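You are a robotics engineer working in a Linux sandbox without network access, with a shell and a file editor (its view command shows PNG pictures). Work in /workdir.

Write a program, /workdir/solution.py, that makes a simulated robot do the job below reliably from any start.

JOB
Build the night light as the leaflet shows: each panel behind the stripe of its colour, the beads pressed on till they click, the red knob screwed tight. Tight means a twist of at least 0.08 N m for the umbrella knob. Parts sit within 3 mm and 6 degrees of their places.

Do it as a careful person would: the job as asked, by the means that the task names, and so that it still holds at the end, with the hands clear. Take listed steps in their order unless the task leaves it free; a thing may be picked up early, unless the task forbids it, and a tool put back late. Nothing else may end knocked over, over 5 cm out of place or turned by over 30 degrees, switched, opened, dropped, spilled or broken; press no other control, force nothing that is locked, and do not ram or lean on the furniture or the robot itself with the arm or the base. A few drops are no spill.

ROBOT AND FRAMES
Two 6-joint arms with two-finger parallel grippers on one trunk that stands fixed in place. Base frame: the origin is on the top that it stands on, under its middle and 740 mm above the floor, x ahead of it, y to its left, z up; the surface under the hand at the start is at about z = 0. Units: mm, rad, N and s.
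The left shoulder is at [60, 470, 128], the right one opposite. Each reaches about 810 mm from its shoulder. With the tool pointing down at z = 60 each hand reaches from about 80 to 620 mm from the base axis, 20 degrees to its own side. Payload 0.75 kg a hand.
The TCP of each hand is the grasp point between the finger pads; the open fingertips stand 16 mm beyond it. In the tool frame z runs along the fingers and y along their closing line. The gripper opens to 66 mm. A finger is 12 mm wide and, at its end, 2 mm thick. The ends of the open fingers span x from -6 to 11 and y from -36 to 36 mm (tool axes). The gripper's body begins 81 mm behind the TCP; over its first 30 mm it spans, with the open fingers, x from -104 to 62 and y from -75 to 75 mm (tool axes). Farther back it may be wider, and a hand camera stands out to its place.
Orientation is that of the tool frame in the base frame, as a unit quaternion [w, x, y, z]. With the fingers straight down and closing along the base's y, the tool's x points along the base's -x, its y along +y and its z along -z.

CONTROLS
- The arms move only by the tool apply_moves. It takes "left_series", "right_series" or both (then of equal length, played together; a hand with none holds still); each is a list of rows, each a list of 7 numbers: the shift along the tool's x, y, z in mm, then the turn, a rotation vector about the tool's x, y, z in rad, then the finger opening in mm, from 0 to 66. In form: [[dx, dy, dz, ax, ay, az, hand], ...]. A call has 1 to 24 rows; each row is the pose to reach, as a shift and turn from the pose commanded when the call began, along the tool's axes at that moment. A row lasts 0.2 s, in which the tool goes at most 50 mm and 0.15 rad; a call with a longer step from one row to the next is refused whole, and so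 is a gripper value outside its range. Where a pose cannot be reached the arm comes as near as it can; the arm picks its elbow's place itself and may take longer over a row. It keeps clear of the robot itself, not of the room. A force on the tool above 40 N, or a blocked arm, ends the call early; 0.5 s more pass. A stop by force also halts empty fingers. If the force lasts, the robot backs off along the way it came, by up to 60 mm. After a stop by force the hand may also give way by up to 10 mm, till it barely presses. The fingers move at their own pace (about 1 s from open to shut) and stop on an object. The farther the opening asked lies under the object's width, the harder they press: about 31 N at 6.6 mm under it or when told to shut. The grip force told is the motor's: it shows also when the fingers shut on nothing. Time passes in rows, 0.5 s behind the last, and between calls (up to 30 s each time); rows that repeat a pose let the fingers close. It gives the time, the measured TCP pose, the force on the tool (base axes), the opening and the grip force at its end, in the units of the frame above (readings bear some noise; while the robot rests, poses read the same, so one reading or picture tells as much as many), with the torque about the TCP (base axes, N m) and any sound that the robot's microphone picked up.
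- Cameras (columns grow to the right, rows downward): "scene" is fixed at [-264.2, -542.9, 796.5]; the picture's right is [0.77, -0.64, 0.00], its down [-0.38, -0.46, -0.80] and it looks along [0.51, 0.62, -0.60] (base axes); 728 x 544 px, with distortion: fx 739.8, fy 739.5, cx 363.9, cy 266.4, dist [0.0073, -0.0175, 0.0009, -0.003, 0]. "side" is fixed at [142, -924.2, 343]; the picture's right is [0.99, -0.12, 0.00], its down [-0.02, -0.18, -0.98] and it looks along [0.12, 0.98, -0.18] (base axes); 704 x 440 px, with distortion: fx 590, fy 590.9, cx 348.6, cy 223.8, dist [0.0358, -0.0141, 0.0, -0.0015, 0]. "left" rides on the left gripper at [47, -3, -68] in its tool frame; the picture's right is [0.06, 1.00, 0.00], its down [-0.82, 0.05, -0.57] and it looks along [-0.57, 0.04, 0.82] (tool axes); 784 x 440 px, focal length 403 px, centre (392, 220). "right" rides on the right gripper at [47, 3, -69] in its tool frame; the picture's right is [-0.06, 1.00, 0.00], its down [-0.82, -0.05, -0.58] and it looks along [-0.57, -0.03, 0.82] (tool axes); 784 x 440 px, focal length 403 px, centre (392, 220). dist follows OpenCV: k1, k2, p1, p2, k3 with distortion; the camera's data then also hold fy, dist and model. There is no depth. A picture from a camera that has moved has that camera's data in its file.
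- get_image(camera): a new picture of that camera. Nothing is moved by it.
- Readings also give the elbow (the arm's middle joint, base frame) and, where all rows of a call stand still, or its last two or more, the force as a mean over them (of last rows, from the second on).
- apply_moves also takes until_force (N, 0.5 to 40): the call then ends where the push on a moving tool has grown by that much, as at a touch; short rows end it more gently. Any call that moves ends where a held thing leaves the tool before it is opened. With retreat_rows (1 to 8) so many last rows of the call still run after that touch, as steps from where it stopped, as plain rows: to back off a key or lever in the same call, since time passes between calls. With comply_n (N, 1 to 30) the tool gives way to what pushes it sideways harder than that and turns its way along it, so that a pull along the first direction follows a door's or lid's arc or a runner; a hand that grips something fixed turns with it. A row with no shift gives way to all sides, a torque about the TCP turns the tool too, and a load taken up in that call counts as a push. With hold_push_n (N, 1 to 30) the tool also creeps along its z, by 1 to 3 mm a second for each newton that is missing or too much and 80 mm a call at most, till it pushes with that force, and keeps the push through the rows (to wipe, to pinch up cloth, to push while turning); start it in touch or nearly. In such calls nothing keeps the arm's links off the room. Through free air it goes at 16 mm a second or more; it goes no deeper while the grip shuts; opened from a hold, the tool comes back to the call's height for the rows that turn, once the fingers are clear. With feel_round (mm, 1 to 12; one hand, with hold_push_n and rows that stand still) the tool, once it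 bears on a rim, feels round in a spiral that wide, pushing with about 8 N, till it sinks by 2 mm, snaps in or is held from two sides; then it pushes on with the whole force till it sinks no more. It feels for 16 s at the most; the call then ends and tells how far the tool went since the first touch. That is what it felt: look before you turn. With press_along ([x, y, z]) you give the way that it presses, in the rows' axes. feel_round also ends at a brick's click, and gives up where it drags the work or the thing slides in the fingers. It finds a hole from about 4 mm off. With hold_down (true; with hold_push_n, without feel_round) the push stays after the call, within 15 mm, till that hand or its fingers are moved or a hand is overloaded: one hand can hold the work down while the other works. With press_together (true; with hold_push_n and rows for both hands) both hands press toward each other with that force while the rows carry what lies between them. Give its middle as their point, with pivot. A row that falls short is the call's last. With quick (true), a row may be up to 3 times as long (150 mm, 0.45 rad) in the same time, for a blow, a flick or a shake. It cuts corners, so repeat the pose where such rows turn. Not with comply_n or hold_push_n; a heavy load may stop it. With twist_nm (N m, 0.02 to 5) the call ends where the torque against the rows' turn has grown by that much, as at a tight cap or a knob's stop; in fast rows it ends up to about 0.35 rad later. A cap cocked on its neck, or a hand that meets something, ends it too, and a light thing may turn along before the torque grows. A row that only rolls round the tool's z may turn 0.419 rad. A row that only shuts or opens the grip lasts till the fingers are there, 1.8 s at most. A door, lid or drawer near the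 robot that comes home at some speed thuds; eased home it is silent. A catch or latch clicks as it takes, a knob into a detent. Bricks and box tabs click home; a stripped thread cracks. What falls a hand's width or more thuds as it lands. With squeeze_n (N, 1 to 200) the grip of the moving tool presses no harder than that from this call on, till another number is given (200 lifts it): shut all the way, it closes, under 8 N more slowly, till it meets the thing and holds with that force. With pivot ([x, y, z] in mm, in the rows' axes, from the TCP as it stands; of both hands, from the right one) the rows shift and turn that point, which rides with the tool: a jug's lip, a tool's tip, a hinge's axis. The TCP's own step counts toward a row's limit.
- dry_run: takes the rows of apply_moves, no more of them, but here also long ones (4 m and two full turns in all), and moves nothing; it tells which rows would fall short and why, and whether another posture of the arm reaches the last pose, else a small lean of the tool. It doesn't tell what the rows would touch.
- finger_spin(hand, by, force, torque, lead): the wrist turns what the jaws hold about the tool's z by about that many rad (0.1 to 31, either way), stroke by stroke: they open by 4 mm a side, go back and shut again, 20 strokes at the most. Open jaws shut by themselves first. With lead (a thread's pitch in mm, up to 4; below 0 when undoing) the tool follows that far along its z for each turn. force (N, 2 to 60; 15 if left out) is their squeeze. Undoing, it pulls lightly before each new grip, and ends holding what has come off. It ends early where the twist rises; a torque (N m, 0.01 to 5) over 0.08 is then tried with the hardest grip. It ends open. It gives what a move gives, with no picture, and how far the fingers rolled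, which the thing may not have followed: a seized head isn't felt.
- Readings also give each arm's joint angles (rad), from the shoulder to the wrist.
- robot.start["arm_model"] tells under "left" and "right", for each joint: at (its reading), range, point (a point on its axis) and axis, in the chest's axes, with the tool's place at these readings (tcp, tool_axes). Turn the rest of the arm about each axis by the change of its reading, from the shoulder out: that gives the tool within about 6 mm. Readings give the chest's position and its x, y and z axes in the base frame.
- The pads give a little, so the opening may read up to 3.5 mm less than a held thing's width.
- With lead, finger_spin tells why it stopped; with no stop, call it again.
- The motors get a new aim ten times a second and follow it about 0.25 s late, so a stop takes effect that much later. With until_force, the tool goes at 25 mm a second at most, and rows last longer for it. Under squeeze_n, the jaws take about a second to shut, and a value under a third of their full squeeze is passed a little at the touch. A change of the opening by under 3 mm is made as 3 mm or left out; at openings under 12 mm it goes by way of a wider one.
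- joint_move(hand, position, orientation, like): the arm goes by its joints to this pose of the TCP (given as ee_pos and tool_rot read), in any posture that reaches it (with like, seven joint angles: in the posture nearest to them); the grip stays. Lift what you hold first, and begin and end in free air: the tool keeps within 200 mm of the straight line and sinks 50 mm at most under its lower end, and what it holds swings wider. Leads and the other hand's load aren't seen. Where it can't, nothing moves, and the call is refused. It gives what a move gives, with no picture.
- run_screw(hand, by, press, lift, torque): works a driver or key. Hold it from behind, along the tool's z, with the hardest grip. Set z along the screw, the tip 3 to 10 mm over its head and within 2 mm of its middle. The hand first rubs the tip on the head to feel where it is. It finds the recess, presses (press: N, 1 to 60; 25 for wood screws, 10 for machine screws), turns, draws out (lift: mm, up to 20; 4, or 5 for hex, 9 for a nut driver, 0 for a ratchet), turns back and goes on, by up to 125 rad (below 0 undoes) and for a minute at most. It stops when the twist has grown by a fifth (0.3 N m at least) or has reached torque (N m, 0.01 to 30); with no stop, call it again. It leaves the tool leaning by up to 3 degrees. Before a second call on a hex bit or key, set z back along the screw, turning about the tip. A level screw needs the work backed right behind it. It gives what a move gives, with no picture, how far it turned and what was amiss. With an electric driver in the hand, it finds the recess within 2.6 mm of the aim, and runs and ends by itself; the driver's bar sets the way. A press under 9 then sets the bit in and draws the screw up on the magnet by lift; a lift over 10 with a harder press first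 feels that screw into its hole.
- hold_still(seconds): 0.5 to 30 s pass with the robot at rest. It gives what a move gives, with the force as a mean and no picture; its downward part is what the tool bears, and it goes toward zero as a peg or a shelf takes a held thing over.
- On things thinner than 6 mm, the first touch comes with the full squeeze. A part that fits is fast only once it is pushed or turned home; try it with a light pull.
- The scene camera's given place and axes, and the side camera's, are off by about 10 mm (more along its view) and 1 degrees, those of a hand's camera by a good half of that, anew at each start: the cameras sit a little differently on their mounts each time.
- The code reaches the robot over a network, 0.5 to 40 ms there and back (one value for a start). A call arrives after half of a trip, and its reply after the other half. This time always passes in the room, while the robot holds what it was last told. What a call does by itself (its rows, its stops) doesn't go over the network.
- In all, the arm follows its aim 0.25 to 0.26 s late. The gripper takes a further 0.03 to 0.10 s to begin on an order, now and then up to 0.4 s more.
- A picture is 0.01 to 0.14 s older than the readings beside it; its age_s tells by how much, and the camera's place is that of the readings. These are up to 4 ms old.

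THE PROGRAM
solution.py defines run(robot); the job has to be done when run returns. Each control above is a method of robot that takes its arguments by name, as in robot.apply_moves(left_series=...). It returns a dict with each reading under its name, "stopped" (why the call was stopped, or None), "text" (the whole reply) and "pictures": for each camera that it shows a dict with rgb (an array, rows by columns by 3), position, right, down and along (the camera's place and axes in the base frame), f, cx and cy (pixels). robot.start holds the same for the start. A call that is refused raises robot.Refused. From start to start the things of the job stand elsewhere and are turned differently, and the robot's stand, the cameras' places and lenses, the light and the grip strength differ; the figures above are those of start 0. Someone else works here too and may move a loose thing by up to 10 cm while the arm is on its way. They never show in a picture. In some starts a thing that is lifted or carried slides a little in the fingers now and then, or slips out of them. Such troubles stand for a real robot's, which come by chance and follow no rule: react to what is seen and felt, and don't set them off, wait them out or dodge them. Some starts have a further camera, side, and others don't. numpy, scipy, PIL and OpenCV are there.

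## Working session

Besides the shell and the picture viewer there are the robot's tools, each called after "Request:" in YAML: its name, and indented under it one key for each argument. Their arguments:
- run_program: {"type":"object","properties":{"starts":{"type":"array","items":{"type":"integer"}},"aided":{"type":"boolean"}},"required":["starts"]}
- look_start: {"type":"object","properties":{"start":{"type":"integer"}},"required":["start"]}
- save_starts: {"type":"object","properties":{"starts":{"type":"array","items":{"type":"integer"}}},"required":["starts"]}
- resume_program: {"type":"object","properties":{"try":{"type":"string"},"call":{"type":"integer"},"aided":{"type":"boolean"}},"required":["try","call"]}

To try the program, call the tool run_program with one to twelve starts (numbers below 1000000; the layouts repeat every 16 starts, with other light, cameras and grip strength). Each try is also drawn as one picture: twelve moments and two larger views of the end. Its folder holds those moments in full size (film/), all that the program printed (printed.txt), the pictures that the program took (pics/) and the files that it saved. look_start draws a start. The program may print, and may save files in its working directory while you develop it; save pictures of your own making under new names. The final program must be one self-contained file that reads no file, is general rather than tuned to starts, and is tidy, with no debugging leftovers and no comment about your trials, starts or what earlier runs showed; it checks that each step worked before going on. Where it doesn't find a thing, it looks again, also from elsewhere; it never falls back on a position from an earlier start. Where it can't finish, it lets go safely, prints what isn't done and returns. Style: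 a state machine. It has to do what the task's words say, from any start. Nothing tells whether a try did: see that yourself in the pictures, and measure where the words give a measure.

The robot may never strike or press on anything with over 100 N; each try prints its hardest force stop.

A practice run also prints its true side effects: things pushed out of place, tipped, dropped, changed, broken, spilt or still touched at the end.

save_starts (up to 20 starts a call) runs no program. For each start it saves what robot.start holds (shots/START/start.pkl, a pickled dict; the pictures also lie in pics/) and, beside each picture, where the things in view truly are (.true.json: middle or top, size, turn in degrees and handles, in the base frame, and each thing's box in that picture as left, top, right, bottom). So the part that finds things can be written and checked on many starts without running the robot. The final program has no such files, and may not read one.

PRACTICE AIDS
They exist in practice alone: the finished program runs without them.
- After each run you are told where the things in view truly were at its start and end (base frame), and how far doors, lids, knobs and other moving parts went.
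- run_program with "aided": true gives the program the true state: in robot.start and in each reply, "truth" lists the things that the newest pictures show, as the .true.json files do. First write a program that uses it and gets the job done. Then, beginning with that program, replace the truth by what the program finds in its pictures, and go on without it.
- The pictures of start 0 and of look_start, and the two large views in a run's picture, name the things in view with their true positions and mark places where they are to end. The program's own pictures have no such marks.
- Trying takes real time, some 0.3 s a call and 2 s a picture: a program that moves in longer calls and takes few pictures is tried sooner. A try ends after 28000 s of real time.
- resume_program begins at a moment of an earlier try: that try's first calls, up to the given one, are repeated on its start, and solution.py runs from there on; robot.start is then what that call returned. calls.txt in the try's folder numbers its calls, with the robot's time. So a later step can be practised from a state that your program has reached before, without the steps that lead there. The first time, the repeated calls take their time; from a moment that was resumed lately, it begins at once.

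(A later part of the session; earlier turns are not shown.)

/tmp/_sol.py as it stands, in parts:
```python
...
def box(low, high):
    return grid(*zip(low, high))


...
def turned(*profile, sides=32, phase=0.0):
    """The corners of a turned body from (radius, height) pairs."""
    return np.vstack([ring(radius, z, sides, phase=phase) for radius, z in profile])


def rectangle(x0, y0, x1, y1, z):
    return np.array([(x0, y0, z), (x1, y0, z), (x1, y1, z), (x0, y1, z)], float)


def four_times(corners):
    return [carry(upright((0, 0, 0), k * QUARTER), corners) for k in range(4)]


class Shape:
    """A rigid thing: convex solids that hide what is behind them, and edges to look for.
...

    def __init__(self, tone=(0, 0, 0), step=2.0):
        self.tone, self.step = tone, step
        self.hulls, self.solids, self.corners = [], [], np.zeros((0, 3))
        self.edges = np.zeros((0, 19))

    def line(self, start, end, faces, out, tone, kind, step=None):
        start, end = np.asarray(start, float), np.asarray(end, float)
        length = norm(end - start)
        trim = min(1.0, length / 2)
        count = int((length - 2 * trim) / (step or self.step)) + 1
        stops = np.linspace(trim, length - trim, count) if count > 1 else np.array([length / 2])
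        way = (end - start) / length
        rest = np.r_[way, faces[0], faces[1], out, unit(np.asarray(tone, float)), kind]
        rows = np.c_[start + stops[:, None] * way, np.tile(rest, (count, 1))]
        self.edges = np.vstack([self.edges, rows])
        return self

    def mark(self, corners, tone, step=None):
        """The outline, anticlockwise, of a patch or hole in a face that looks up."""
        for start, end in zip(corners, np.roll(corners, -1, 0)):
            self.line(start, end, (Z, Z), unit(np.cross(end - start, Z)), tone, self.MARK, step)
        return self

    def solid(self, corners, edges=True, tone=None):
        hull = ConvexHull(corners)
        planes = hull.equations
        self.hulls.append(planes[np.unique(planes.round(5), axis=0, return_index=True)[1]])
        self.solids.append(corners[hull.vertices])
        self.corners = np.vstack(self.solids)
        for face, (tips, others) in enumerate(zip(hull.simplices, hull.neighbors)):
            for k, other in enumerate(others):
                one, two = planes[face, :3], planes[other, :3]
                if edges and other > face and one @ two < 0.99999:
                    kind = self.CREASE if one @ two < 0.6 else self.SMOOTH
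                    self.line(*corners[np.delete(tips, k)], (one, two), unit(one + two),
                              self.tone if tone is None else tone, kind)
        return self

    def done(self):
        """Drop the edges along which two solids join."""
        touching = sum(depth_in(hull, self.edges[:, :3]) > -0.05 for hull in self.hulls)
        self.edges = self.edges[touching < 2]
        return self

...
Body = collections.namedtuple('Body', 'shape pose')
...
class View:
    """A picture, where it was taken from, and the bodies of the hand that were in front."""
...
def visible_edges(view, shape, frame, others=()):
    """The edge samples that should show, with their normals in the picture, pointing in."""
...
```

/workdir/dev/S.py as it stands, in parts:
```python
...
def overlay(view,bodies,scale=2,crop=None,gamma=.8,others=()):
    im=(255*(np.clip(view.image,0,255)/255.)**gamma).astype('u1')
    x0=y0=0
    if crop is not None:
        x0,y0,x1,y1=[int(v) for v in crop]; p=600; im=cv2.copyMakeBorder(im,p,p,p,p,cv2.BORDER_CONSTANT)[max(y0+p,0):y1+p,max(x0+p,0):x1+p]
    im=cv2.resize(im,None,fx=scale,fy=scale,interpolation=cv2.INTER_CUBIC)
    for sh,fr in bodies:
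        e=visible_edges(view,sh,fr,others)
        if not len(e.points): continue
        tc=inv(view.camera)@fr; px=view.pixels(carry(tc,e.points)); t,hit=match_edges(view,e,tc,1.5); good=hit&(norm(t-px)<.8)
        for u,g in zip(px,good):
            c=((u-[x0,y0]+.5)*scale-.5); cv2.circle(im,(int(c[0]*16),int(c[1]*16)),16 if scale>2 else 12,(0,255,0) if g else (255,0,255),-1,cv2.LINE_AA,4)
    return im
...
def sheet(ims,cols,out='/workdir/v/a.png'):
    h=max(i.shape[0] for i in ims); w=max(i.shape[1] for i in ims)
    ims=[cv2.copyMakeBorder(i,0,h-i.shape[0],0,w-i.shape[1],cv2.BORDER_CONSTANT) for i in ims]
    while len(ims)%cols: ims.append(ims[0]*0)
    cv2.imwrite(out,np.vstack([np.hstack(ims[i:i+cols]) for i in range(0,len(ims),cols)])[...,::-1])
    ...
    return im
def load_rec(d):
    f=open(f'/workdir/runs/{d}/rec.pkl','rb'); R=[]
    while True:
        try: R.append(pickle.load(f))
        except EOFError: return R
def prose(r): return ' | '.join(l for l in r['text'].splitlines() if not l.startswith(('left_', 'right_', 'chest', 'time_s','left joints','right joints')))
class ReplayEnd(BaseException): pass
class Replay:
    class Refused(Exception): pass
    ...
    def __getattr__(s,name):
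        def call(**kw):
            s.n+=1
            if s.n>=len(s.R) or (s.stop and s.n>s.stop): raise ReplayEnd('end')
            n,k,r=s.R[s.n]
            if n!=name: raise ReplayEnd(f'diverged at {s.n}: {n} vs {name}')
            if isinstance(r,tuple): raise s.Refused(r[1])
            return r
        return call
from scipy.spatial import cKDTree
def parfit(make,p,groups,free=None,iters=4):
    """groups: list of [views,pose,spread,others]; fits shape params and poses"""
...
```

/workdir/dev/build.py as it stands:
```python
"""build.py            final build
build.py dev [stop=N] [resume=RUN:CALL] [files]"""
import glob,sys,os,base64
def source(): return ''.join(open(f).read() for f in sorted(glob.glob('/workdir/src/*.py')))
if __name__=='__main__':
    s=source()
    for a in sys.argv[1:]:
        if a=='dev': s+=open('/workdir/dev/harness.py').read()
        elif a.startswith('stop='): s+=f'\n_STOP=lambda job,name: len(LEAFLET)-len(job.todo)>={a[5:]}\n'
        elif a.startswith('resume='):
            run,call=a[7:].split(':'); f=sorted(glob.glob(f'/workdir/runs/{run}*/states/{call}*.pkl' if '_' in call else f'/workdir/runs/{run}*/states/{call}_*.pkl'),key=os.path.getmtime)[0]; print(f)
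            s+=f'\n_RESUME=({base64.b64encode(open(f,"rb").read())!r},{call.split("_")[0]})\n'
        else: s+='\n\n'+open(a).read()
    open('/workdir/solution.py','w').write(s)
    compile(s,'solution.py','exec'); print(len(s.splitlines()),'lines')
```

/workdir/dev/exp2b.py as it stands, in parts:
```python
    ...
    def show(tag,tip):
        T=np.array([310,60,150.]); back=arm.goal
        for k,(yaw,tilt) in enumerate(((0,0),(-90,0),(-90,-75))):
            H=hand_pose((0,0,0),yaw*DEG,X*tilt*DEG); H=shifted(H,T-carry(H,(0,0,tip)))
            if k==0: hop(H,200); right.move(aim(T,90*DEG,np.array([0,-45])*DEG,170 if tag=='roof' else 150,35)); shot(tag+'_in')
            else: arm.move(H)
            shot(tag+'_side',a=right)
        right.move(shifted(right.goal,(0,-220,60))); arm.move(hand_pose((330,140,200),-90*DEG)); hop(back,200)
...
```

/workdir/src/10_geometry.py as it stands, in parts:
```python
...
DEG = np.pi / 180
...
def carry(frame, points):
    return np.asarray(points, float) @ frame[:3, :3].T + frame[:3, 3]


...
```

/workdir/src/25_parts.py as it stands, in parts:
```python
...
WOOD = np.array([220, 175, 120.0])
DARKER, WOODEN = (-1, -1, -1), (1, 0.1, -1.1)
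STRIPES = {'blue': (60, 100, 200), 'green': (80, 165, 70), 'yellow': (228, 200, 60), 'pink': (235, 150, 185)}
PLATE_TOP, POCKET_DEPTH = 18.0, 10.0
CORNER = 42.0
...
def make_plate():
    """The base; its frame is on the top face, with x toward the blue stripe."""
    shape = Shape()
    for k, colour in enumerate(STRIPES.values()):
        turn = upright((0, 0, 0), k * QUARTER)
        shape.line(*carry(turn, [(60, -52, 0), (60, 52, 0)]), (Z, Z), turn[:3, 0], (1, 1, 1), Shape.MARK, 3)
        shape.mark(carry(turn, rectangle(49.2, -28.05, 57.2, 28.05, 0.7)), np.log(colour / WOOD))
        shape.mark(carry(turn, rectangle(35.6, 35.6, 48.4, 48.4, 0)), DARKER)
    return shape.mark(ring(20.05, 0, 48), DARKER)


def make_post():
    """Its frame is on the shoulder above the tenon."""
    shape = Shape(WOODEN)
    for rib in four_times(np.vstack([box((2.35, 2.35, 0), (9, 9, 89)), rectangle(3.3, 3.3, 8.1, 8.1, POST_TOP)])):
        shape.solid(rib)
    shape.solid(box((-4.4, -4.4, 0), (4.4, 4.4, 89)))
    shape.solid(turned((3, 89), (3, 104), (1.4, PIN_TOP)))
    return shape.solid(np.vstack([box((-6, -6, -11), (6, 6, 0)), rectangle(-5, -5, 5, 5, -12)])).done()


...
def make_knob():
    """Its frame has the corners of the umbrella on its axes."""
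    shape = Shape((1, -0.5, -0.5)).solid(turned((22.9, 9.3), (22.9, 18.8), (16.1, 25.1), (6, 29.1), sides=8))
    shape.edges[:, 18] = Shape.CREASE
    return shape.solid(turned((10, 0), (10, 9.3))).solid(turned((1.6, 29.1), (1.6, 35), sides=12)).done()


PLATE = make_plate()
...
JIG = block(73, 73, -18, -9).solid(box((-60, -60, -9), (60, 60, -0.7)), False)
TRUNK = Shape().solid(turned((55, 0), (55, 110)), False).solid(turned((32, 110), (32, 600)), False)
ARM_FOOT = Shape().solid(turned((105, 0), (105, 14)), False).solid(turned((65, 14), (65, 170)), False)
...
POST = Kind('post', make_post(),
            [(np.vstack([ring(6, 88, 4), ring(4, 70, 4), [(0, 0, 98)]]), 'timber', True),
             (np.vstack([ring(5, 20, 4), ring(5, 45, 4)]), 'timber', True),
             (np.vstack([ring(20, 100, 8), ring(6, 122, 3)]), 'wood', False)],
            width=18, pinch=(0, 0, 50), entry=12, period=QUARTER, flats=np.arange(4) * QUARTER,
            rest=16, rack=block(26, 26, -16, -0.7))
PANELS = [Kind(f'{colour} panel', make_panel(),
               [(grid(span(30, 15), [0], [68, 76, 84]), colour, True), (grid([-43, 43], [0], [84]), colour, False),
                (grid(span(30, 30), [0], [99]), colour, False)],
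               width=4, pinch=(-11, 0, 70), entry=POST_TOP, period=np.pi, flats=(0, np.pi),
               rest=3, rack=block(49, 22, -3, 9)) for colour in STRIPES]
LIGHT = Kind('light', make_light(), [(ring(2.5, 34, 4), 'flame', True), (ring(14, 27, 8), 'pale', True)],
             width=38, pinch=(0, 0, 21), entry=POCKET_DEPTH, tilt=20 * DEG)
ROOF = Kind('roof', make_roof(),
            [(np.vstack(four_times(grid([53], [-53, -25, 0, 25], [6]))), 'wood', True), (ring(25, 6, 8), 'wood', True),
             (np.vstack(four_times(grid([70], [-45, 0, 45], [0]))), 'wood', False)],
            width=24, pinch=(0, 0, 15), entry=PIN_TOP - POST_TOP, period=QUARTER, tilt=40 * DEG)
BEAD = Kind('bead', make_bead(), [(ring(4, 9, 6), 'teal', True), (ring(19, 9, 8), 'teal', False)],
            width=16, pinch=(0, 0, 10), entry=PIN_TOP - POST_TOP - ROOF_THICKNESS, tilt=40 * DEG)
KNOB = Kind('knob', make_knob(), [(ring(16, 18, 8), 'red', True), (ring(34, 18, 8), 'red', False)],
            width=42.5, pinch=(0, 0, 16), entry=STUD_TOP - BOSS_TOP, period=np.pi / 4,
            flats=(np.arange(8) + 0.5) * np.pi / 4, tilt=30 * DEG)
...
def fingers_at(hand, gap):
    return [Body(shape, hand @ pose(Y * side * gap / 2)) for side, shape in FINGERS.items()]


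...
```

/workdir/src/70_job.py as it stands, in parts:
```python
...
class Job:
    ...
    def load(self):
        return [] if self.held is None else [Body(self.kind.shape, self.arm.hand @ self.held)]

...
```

Request:
run_program:
  starts: [0]

```text
start 0: the program ran to its end; ended at 125 s after 98 calls; force stops 0; side effects: light post is still touched; picture: runs/011_start0/film.png
truly, at the start (base frame, mm): battery light middle [147.0, 48.0, 21.0], turned -29.0 degrees; corner post middle [222.0, 315.0, 64.0], turned -90.0 degrees; corner post middle [274.0, 315.0, 64.0], turned -90.0 degrees; corner post middle [326.0, 315.0, 64.0], turned -90.0 degrees; corner post middle [378.0, 315.0, 64.0], turned -90.0 degrees; side panel middle [321.0, 410.0, 48.0], turned -90.0 degrees; side panel middle [237.0, 410.0, 48.0], turned -90.0 degrees; side panel middle [363.0, 410.0, 48.0], turned -90.0 degrees; side panel middle [279.0, 410.0, 48.0], turned -90.0 degrees; roof plate middle [434.0, -50.0, 15.0], turned 43.0 degrees; cap bead middle [99.0, 237.0, 9.0], turned -3.0 degrees; cap bead middle [157.0, 247.0, 9.0], turned -117.0 degrees; cap bead middle [152.0, 171.0, 9.0], turned -55.0 degrees; cap bead middle [269.0, 21.0, 9.0], turned -111.0 degrees; umbrella knob middle [258.0, -86.0, 18.0], turned -98.0 degrees; paint case middle [310.0, -445.0, 26.0], turned -90.0 degrees
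truly, at the end (base frame, mm): battery light middle [300.0, 186.0, 26.0], turned 0.0 degrees; corner post middle [222.0, 315.0, 64.0], turned -90.0 degrees; corner post middle [259.0, 226.0, 76.0], turned -91.0 degrees; corner post middle [326.0, 315.0, 64.0], turned -90.0 degrees; corner post middle [342.0, 227.0, 66.0], turned -90.0 degrees; side panel middle [321.0, 410.0, 48.0], turned -90.0 degrees; side panel middle [237.0, 410.0, 48.0], turned -90.0 degrees; side panel middle [363.0, 410.0, 48.0], turned -90.0 degrees; side panel middle [279.0, 410.0, 48.0], turned -90.0 degrees; roof plate middle [434.0, -50.0, 15.0], turned 43.0 degrees; cap bead middle [99.0, 237.0, 9.0], turned -3.0 degrees; cap bead middle [157.0, 247.0, 9.0], turned -117.0 degrees; cap bead middle [152.0, 171.0, 9.0], turned -55.0 degrees; cap bead middle [269.0, 21.0, 9.0], turned -111.0 degrees; umbrella knob middle [258.0, -86.0, 18.0], turned -98.0 degrees; night light base middle [300.0, 186.0, 9.0], turned -90.0 degrees
Traceback (most recent call last):
  File "solution.py", line 1511, in run
    state = job.step(state) if hasattr(job, 'step') else state()
                                                         ~~~~~^^
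  File "solution.py", line 1398, in insert
    raise Trouble('it does not go in')
<run_path>.Trouble: it does not go in

left 13 calls 98 sim 124.7 real 171
```

```bash
cd /workdir && cut -c1-330 runs/011_start0/trace.txt
```

```text
== 0 t=0 real=0 start light 0
  move#21 start x1 to [112.  174.6 280. ] err [-0.37 -0.08 -1.4  -0.18  0.26 -0.14] F [ 1.5 -5.6  3.2] gap 66.0
  move#23 start x1 to [355.6 117.6 260. ] err [ 2.79  0.44 -0.28  0.38 -0.32  0.27] F [-6.3  8.8 -4.5] gap 66.0
  move#25 start x1 to [254.3  53.1 240. ] err [-0.37 -1.25 -0.84 -0.02  0.32  0.04] F [ 5.  -9.7  2.3] gap 66.0
  move#27 start x1 to [254.3  53.1 280. ] err [ 1.49  1.49 -0.04  0.15 -0.12  0.27] F [-4.4 10.5 -6.6] gap 66.0
  move#29 start x1 to [220.5 125.6 280. ] err [ 0.18 -0.04 -0.07  0.15  0.07 -0.12] F [ 2.9 -5.5  3.7] gap 66.0
  move#31 start x1 to [417. 340. 220.] err [-1.8  -1.37 -0.91 -0.05  0.3   0.16] F [ 0.6 -1.2  3.4] gap 66.0
plate [308.27 184.58  18.  ] 0.11894171970930313 [('light', [156.0, 48.0]), ('post', [282.0, 315.0]), ('post', [334.0, 315.0]), ('post', [386.0, 315.0]), ('post', [230.0, 314.0]), ('blue panel', [330.0, 410.0]), ('green panel', [245.0, 410.0]), ('yellow panel', [287.0, 410.0]), ('pink panel', [371.0, 410.0]), ('roof', [443.0, -5
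== 32 t=48 real=77 choose light 0
== 32 t=48 real=77 approach light 0
  move#33 travel x2 to [155.6  44.1  64.6] err [-1.65 -0.41 -1.4   0.17 -0.03 -0.23] F [-1.5  6.5 -0.1] gap 56.9
    fit#34 locate light s0.88 n114 [-0.25  0.38  0.52  0.26 -0.08 -0.  ]
== 34 t=78 real=98 take light 0
  move#35 take x1 to [155.3  44.3  37.1] err [ 2.33  0.81 -0.99  0.16 -0.03  0.41] F [-1.1 -2.   2.9] gap 56.9
    fit#36 refit light s0.84 n110 [ 0.15  0.14  0.09 -0.01 -0.1  -0.08]
  move#37 take x1 to [155.4  44.5  31.2] err [ 1.47  0.38 -1.18  0.17 -0.09  0.  ] F [ 0.2 -2.   2.6] gap 56.9
    fit#38 refit light s0.77 n109 [-0.12  0.05  0.19  0.    0.03 -0.06]
    fit#40 check_load light s0.80 n108 [-0.89  1.24 -1.69  0.04  0.   -0.1 ]
  move#41 take x1 to [156.6  45.7  50.1] err [-0.12 -0.76  1.71 -0.26 -0.07  0.01] F [-0.3 -0.7 -4.6] gap 36.4
    fit#42 check_load light s0.76 n108 [ 0.02  0.    0.04 -0.04  0.03 -0.05]
== 42 t=82 real=105 bring light 0
  move#43 travel x3 to [309.4 182.5  59. ] err [-0.43  0.36  1.22 -0.18 -0.03 -0.04] F [ 4.7 -6.7 -1.9] gap 36.4 off [-0.41  0.28 25.21]
== 43 t=85 real=109 insert light 0
    fit#44 check_load light s0.76 n108 [-0.02  0.    0.11  0.05  0.22 -0.03]
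    fit#44 review plate s0.89 n198 [-0.24 -0.12 -0.1   0.01  0.05  0.01]
  move#45 insert x1 to [309.2 182.4  51. ] err [ 0.42  0.48 -0.68 -0.23 -0.07  0.09] F [ 1.5 -1.4  2.3] gap 36.4 off [ 0.45  0.37 15.31]
    fit#46 check_load light s0.72 n108 [ 0.   -0.01  0.    0.01  0.   -0.05]
    fit#46 review plate s0.81 n199 [-0.02 -0.06  0.29  0.    0.05 -0.02]
  move#47 insert x1 to [309.2 182.4  47.3] err [-0.32  1.   -1.66  0.33  0.23  0.16] F [-3.5  3.8  0.7] gap 36.4 off [-0.44  1.15 10.36]
    fit#48 check_load light s0.80 n109 [ 0.05  0.01 -0.15 -0.06 -0.21 -0.16]
    fit#48 review plate s0.84 n184 [ 0.15  0.2  -0.23  0.02  0.01 -0.02]
  move#49 insert x1 to [309.3 182.5  39.9] err [-0.09  0.07  0.05 -0.13  0.22  0.24] F [ 0.6 -0.6  2.1] gap 36.4 off [-0.2   0.    5.05]
    fit#50 check_load light s0.77 n96 [-0.05 -0.01  0.04  0.05  0.01  0.01]
    fit#50 review plate s0.77 n190 [-0.25 -0.23  0.3   0.01  0.01  0.05]
  move#51 insert x1 to [309.1 182.3  33.3] err [ 0.43  1.28  0.72 -0.03 -0.2  -0.14] F [ 1.1 -1.1  7.9] gap 36.4 off [ 0.53  1.27 -1.29]
    fit#52 check_load light s0.77 n90 [ 0.02 -0.02 -0.02  0.06  0.02  0.01]
    fit#52 review plate s0.84 n172 [ 0.22  0.25  0.14 -0.04 -0.01 -0.03]
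== 52 t=89 real=118 release light 0
  move#53 release x1 to [309.3 183.5  34.1] err [-0.32  0.72 -0.26  0.18  0.2   0.14] F [-1.   0.7 -2.2] gap 36.4 off [-0.35  1.84 -1.54]
  move#55 release x1 to [309.4 184.3  67.9] err [ 0.06 -0.63  0.68 -0.25  0.01  0.01] F [ 1.1 -0.2 -3.1] gap 57.2
    fit#56 refit light s0.84 n93 [-0.12  0.11 -0.65 -0.04 -0.11 -0.1 ]
== 56 t=92 real=122 choose post 0
== 56 t=92 real=122 approach post 0
  move#57 travel x3 to [389.6 315.  146.9] err [-0.29 -0.8   1.6  -0.13 -0.23  0.13] F [ 6.7 -3.4  0.7] gap 37.2
    fit#58 locate post s0.72 n257 [-0.59 -0.53  0.36  0.   -0.03 -0.13]
== 58 t=96 real=126 take post 0
  move#59 take x1 to [389.  314.5  82.3] err [ 1.08  0.38 -0.66 -0.13  0.02  0.25] F [1.7 0.1 2.7] gap 37.2
    fit#60 refit post s0.75 n259 [ 0.21  0.02 -0.29  0.04 -0.    0.39]
  move#61 take x1 to [389.2 314.5  76. ] err [ 1.17  0.15  0.24 -0.16 -0.09 -0.14] F [1.2 0.  3.1] gap 37.2
    fit#62 refit post s0.72 n254 [ 0.21  0.14  0.05  0.01 -0.01 -0.02]
    fit#64 check_load post s0.66 n258 [-0.67  0.02 -1.39 -0.22  0.03 -0.2 ]
  move#65 take x1 to [389.3 313.7  96.6] err [-0.14  0.39  0.94  0.04  0.17  0.04] F [ 0.7 -0.1 -5. ] gap 17.2
    fit#66 check_load post s0.60 n259 [-0.07 -0.02  0.07  0.12 -0.31  0.02]
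== 66 t=101 real=134 bring post 0
  move#67 travel x3 to [353.7 226.7 102. ] err [ 0.12  0.44  0.07  0.16 -0.01  0.2 ] F [-4.6  4.1 -1.5] gap 17.2 off [ 0.12  0.58 26.07]
== 67 t=104 real=137 insert post 0
    fit#68 check_load post s0.63 n260 [-0.01  0.01 -0.02 -0.   -0.03 -0.07]
    fit#68 review plate s0.94 n149 [-0.62  0.32 -0.16  0.01  0.   -0.01]
  move#69 insert x1 to [353.1 227.   93.8] err [ 0.36  1.03 -0.76 -0.19  0.17  0.28] F [0.  0.1 1.5] gap 17.2 off [ 0.18  0.83 17.25]
    fit#70 check_load post s0.62 n260 [ 0.02  0.01 -0.01 -0.02  0.02  0.01]
    fit#70 review plate s0.94 n141 [ 0.06  0.22 -0.39  0.02  0.    0.06]
  move#71 insert x1 to [353.1 227.3  89.4] err [ 0.5   1.13  0.02  0.15 -0.14 -0.14] F [ 0.9 -1.6  2.6] gap 17.2 off [ 0.64  1.29 14.01]
    fit#72 check_load post s0.58 n260 [-0.03 -0.01  0.03  0.01  0.   -0.02]
    fit#72 review plate s0.91 n139 [ 0.03 -0.15  0.39  0.01 -0.    0.01]
  move#73 insert x1 to [353.1 227.1  82.9] err [ 0.4  -0.17 -0.7   0.02 -0.02 -0.24] F [ 0.9 -0.2  2.9] gap 17.2 off [ 0.42 -0.14  6.3 ]
    fit#74 check_load post s0.63 n257 [ 0.02  0.   -0.01 -0.04  0.04 -0.01]
    fit#74 review plate s0.90 n126 [ 0.09 -0.   -0.04  0.01  0.01 -0.08]
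  move#75 insert x1 to [353.3 227.   73.8] err [ 0.24  0.09  2.76 -0.29  0.01  0.19] F [ 0.7 -0.1 15.5] gap 17.2 off [ 0.24 -0.22  0.76]
    fit#76 check_load post s0.63 n258 [-0.    0.01 -0.03 -0.09  0.04  0.06]
    fit#76 review plate s0.91 n105 [ 0.11 -0.19 -0.1   0.    0.    0.04]
== 76 t=108 real=145 release post 0
  move#77 release x1 to [353.4 227.   76.5] err [ 0.18  0.07  0.09 -0.07  0.02  0.07] F [-0.7 -0.4  0.6] gap 17.2 off [ 0.22 -0.07  0.9 ]
  move#79 release x1 to [354.  227.7 147.7] err [ 1.01  2.02 -0.33 -0.1  -0.12  0.12] F [ 0.5  0.  -3. ] gap 37.2
    fit#80 refit post s0.72 n264 [-0.18 -0.17 -0.    0.16 -0.17 -0.27]
== 80 t=111 real=150 choose post 1
== 80 t=111 real=151 approach post 1
  move#81 travel x3 to [285.5 314.8 146.7] err [-1.08  0.57  0.15  0.22  0.02  0.32] F [ 4.7 -3.8  1. ] gap 37.2
    fit#82 locate post s0.65 n252 [-0.54 -0.37  0.96 -0.07 -0.01 -0.05]
== 82 t=114 real=153 take post 1
  move#83 take x1 to [285.  314.5  82.7] err [ 0.42  0.72 -0.77  0.17 -0.09  0.37] F [ 1.1 -0.2  2. ] gap 37.2
    fit#84 refit post s0.71 n259 [ 0.29  0.07 -0.5   0.13 -0.05  0.7 ]
  move#85 take x1 to [285.2 314.4  76.2] err [ 0.37  0.21 -0.91  0.15  0.09  0.24] F [ 1.1 -0.8  3. ] gap 37.2
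    fit#86 refit post s0.64 n250 [-0.14  0.02 -0.13 -0.04  0.02 -0.03]
    fit#88 check_load post s0.41 n239 [-0.52  0.17 -0.08  0.08 -0.13 -0.21]
  move#89 take x1 to [284.5 315.   95.9] err [ 0.48 -0.69  0.39  0.1   0.12  0.07] F [ 0.4 -1.1 -4. ] gap 17.2
    fit#90 check_load post s0.54 n250 [-0.22 -0.06 -1.14  0.07 -0.06  0.03]
== 90 t=119 real=160 bring post 1
  move#91 travel x3 to [268.9 226.6 101.2] err [-0.11  1.1   0.11  0.01  0.18 -0.27] F [-3.5  4.1 -1.9] gap 17.2 off [-0.29  1.12 26.12]
== 91 t=122 real=164 insert post 1
    fit#92 check_load post s0.61 n250 [ 0.03  0.04 -0.07 -0.05 -0.05 -0.  ]
    fit#92 review plate s0.81 n162 [ 0.12  0.32  0.16  0.02  0.01 -0.04]
  move#93 insert x1 to [269.1 226.9  93.3] err [-0.13  0.24 -0.09 -0.08  0.   -0.22] F [ 1.1 -0.5  3.3] gap 17.2 off [-0.13  0.17 17.9 ]
    fit#94 check_load post s0.49 n259 [ 0.52  0.21  0.31 -0.28  1.02 -0.44]
    fit#94 review plate s0.77 n150 [ 0.07 -0.3   0.1   0.03  0.02 -0.19]
  move#95 insert x1 to [269.6 226.5  89.8] err [-0.08  0.24 -0.53  0.06  0.09  0.07] F [ 3.6 -4.9  0. ] gap 17.2 off [-0.17  0.3  13.48]
    fit#96 check_load post s0.45 n259 [ 0.42  0.07  0.05 -0.09  0.48  0.05]
    fit#96 review plate s0.75 n150 [-0.02  0.02 -0.13  0.03  0.01 -0.02]
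  move#97 insert x1 to [270.  226.5  82.8] err [ 0.02 -1.18  4.07 -0.22 -0.12 -0.08] F [-0.2  0.3 17.9] gap 17.2 off [ 0.14 -1.39 11.07]
    fit#98 check_load post s0.50 n274 [-0.11  0.08 -0.21 -1.02  1.11 -0.59]
    fit#98 review plate s0.78 n153 [ 0.16  0.31  0.12  0.02  0.02 -0.02]
Traceback (most recent call last):
  File "solution.py", line 1511, in run
    state = job.step(state) if hasattr(job, 'step') else state()
                                                         ~~~~~^^
  File "solution.py", line 1398, in insert
    raise Trouble('it does not go in')
<run_path>.Trouble: it does not go in
```

```bash
cd /workdir/dev && python3 - <<'E'
s=open('S.py').read()
a=s.index('def load_rec'); b=s.index('def prose')
s=s[:a]+'''def rundir(d): return sorted(glob.glob(f'/workdir/runs/{d}*'))[0]
def load_rec(d):
    d=rundir(d); f=open(f'{d}/rec.pkl','rb'); R=[]
    while True:
        try: R.append(pickle.load(f))
        except EOFError: break
    G=[r for n,k,r in R if n=='get_image' and not isinstance(r,tuple)]
    F=sorted([x for x in glob.glob(d+'/pics/*.png') if '/000_' not in x],key=lambda x:int(x.split('/')[-1].split('_')[0]))
    if G and any(p['rgb'] is None for p in G[0]['pictures'].values()):
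        for r,x in zip(G,F[-len(G):]):
            for p in r['pictures'].values(): p['file']=x
    return R
def pic_of(r):
    p=list(r['pictures'].values())[0]
    return p if p['rgb'] is not None else {**p,'rgb':cv2.imread(p['file'])[...,::-1].copy()}
KINDS={k.name:k for k in (POST,*PANELS,LIGHT,ROOF,BEAD,KNOB)}
SHARED=[PLATE, JIG, TRUNK, ARM_FOOT] + [x for k in (POST, *PANELS, LIGHT, ROOF, BEAD, KNOB) for x in (k, k.shape, k.rack) if x is not None]
class Run:
    def __init__(s,d):
        s.R=load_rec(d); s.F=pickle.load(open(rundir(d)+'/fits.pkl','rb')); s.n0=int(open(rundir(d)+'/trace.txt').readline().split()[1])
    def fits(s,n): return [f for f in s.F if f['n']==n]
    def view(s,n):
        F=s.fits(n); p=pic_of(s.R[n-s.n0][2])
        if not F: return View(p)
        f=F[0]; return View(p,f['camera'],f['hand'],fingers_at(f['hand'],f['gap']))
def shape_of(f): return PLATE if f['name']=='plate' else KINDS[f['name']].shape
def others_of(f): return [Body(SHARED[i],p) for i,p in f['others']]
'''+s[b:]
s=s.replace("            if isinstance(r,tuple): raise s.Refused(r[1])\n","            if isinstance(r,tuple): raise s.Refused(r[1])\n            if n=='get_image': r={**r,'pictures':{c:pic_of(r) for c in r['pictures']}}\n")
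s=s.replace("    for sh,fr in bodies:\n        e=visible_edges(view,sh,fr,others)","    for sh,fr,*o in bodies:\n        e=visible_edges(view,sh,fr,o[0] if o else others)")
open('S.py','w').write(s)
E
cat > show.py <<'E'
# show.py RUN n n ... [c=x0,y0,x1,y1] [s=scale] [raw] [cols=N]
from S import *
r=Run(sys.argv[1]); A=sys.argv[2:]; o=dict(a.split('=') for a in A if '=' in a); crop=[int(x) for x in o['c'].split(',')] if 'c' in o else None; ims=[]
for n in [int(a) for a in A if a.isdigit()]:
    v=r.view(n); last={}
    for f in r.fits(n): last[(f['name'],tuple((f['pose'][:2,3]/25).round()))]=f
    B=[(shape_of(f),f['pose'],others_of(f)) for f in last.values() if f['name']!='other']
    for bodies in ([[]] if 'raw' in A else [[],B] if 'both' in A else [B]):
        im=overlay(v,bodies,float(o.get('s',1)),crop,float(o.get('g',.7))); cv2.putText(im,str(n),(4,18),0,.6,(255,255,0),2); ims.append(im)
sheet(ims,int(o.get('cols',min(len(ims),max(1,1600//ims[0].shape[1])))))
E
python3 show.py 011 64 88 94 98 both c=300,20,420,300 s=3.2 cols=4
```

```text
(no output)
```

View /workdir/v/a.png

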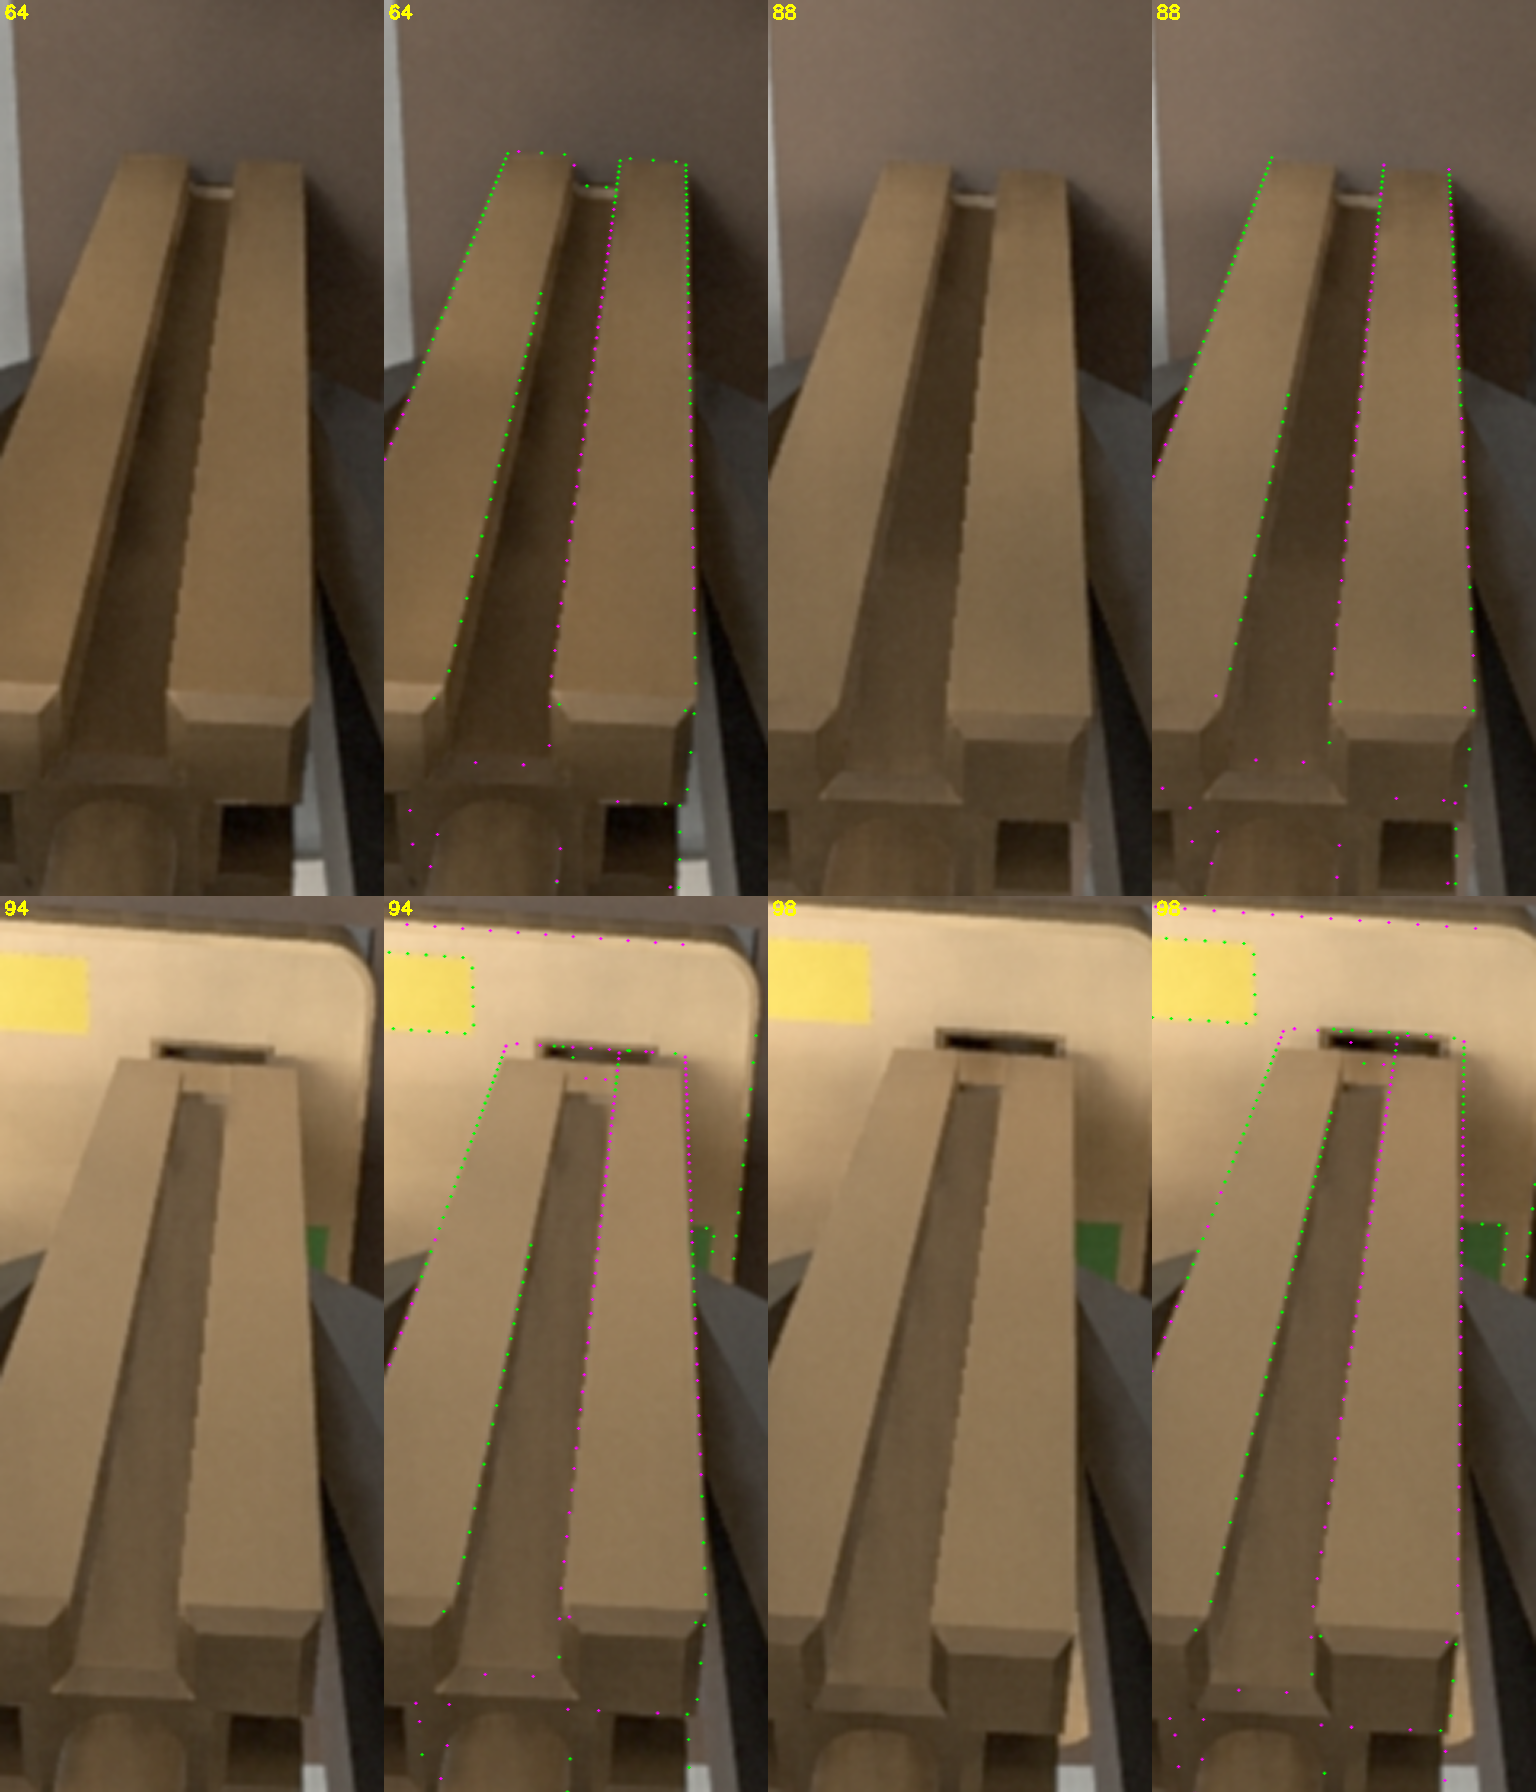

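```bash
cd /workdir && cat > dev/ed.py <<'E'
import glob
def sub(f,a,b):
    f=glob.glob(f'/workdir/src/{f}*')[0]; s=open(f).read(); assert s.count(a)==1,(f,a,s.count(a)); open(f,'w').write(s.replace(a,b))
def between(f,a,b,new):
    f=glob.glob(f'/workdir/src/{f}*')[0]; s=open(f).read(); i=s.index(a); j=s.index(b,i+1) if b else len(s); open(f,'w').write(s[:i]+new+s[j:])
E
cd dev && python3 - <<'E'
from ed import *
sub('20','''    def __init__(self, tone=(0, 0, 0), step=2.0):
        self.tone, self.step = tone, step
''','''    def __init__(self, tone=(0, 0, 0)):
        self.tone = tone
''')
sub('20','''        trim = min(1.0, length / 2)
        count = int((length - 2 * trim) / (step or self.step)) + 1
''','''        trim = min(0.7 + length / 80, length / 2)
        count = int((length - 2 * trim) / (step or 0.35 * np.sqrt(length))) + 1
''')
sub('20',"def solid(self, corners, edges=True, tone=None):","def solid(self, corners, edges=True, tone=None, crease=50 * DEG):")
sub('20',"if one @ two < 0.6 else","if one @ two < np.cos(crease) else")
sub('25','''    shape = Shape(WOODEN)
''','''    shape = Shape()
''')
sub('25',"        shape.solid(rib)\n","        shape.solid(rib, crease=30 * DEG)\n")
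sub('25',"DARKER, WOODEN = (-1, -1, -1), (1, 0.1, -1.1)","DARKER = (-1, -1, -1)")
sub('25',"18.0, 10.0","18.0, 12.0")
sub('25',""".solid(turned((22.9, 9.3), (22.9, 18.8), (16.1, 25.1), (6, 29.1), sides=8))
    shape.edges[:, 18] = Shape.CREASE
""",""".solid(turned((22.9, 9.3), (22.9, 18.8), (16.1, 25.1), (6, 29.1), sides=8), crease=35 * DEG)
""")
sub('25',"Shape.MARK, 3)\n        shape.mark(carry(turn, rectangle(49.2, -28.05, 57.2, 28.05, 0.7)), np.log(colour / WOOD))","Shape.MARK, 3)\n        shape.mark(carry(turn, rectangle(49.2, -28.05, 57.2, 28.05, 0.7)), np.log(colour / WOOD), 2)")
sub('25',"48.4, 48.4, 0)), DARKER)","48.4, 48.4, 0)), DARKER, 2)")
E
cat > t17.py <<'E'
from S import *
r=Run('011')
def post(h=9.,g=2.35,c=4.4,H=90.,ch=.95,ct=1.,r=3.,r1=1.4,z1=104.,z2=107.,te=6.):
    s=Shape()
    for k in four_times(np.vstack([box((g,g,0),(h,h,H-ct)),rectangle(g+ch,g+ch,h-ch,h-ch,H)])): s.solid(k,crease=.5)
    s.solid(np.vstack([box((-c,-c,0),(c,c,H-ct)),rectangle(-c+ch,-c+ch,c-ch,c-ch,H)]),crease=.5); s.solid(turned((r,H),(r,z1),(r1,z2))); s.solid(np.vstack([box((-te,-te,-11),(te,te,0)),rectangle(-5,-5,5,5,-12)]))
    return s.done()
G=[]
for n in (58,60,62,64,66,68,80,82,84,86,90,92):
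    f=[f for f in r.fits(n) if f['name']=='post'][0]; G.append([[r.view(n)],f['pose'],np.r_[1,1,1,.02,.02,.02],others_of(f)])
p=parfit(post,dict(h=9.,g=2.35,c=4.4,H=90.,ch=.95,ct=1.,r=3.,r1=1.4,z1=104.,z2=107.,te=6.),G,['g','c','H','ch','ct','r','r1','z1','z2','te'],iters=6)
sh=post(**p)
sheet([overlay(G[k][0][0],[(sh,G[k][1],G[k][3])],2.2,(270,20,450,420),.6) for k in (0,1,4,10)],4)
E
python3 t17.py
```

```text
{'g': '2.39+-0.01', 'c': '4.26+-0.03', 'H': '88.75+-0.18', 'ch': '0.93+-0.01', 'ct': '0.92+-0.02', 'r': '3.00+-0.01', 'r1': '1.37+-0.01', 'z1': '102.60+-0.20', 'z2': '105.67+-0.19', 'te': '6.03+-0.06'} [np.float64(0.77), np.float64(0.88), np.float64(0.87), np.float64(0.85), np.float64(0.84), np.float64(0.85), np.float64(0.79), np.float64(0.79), np.float64(0.82), np.float64(0.85), np.float64(0.84), np.float64(0.87)]
```

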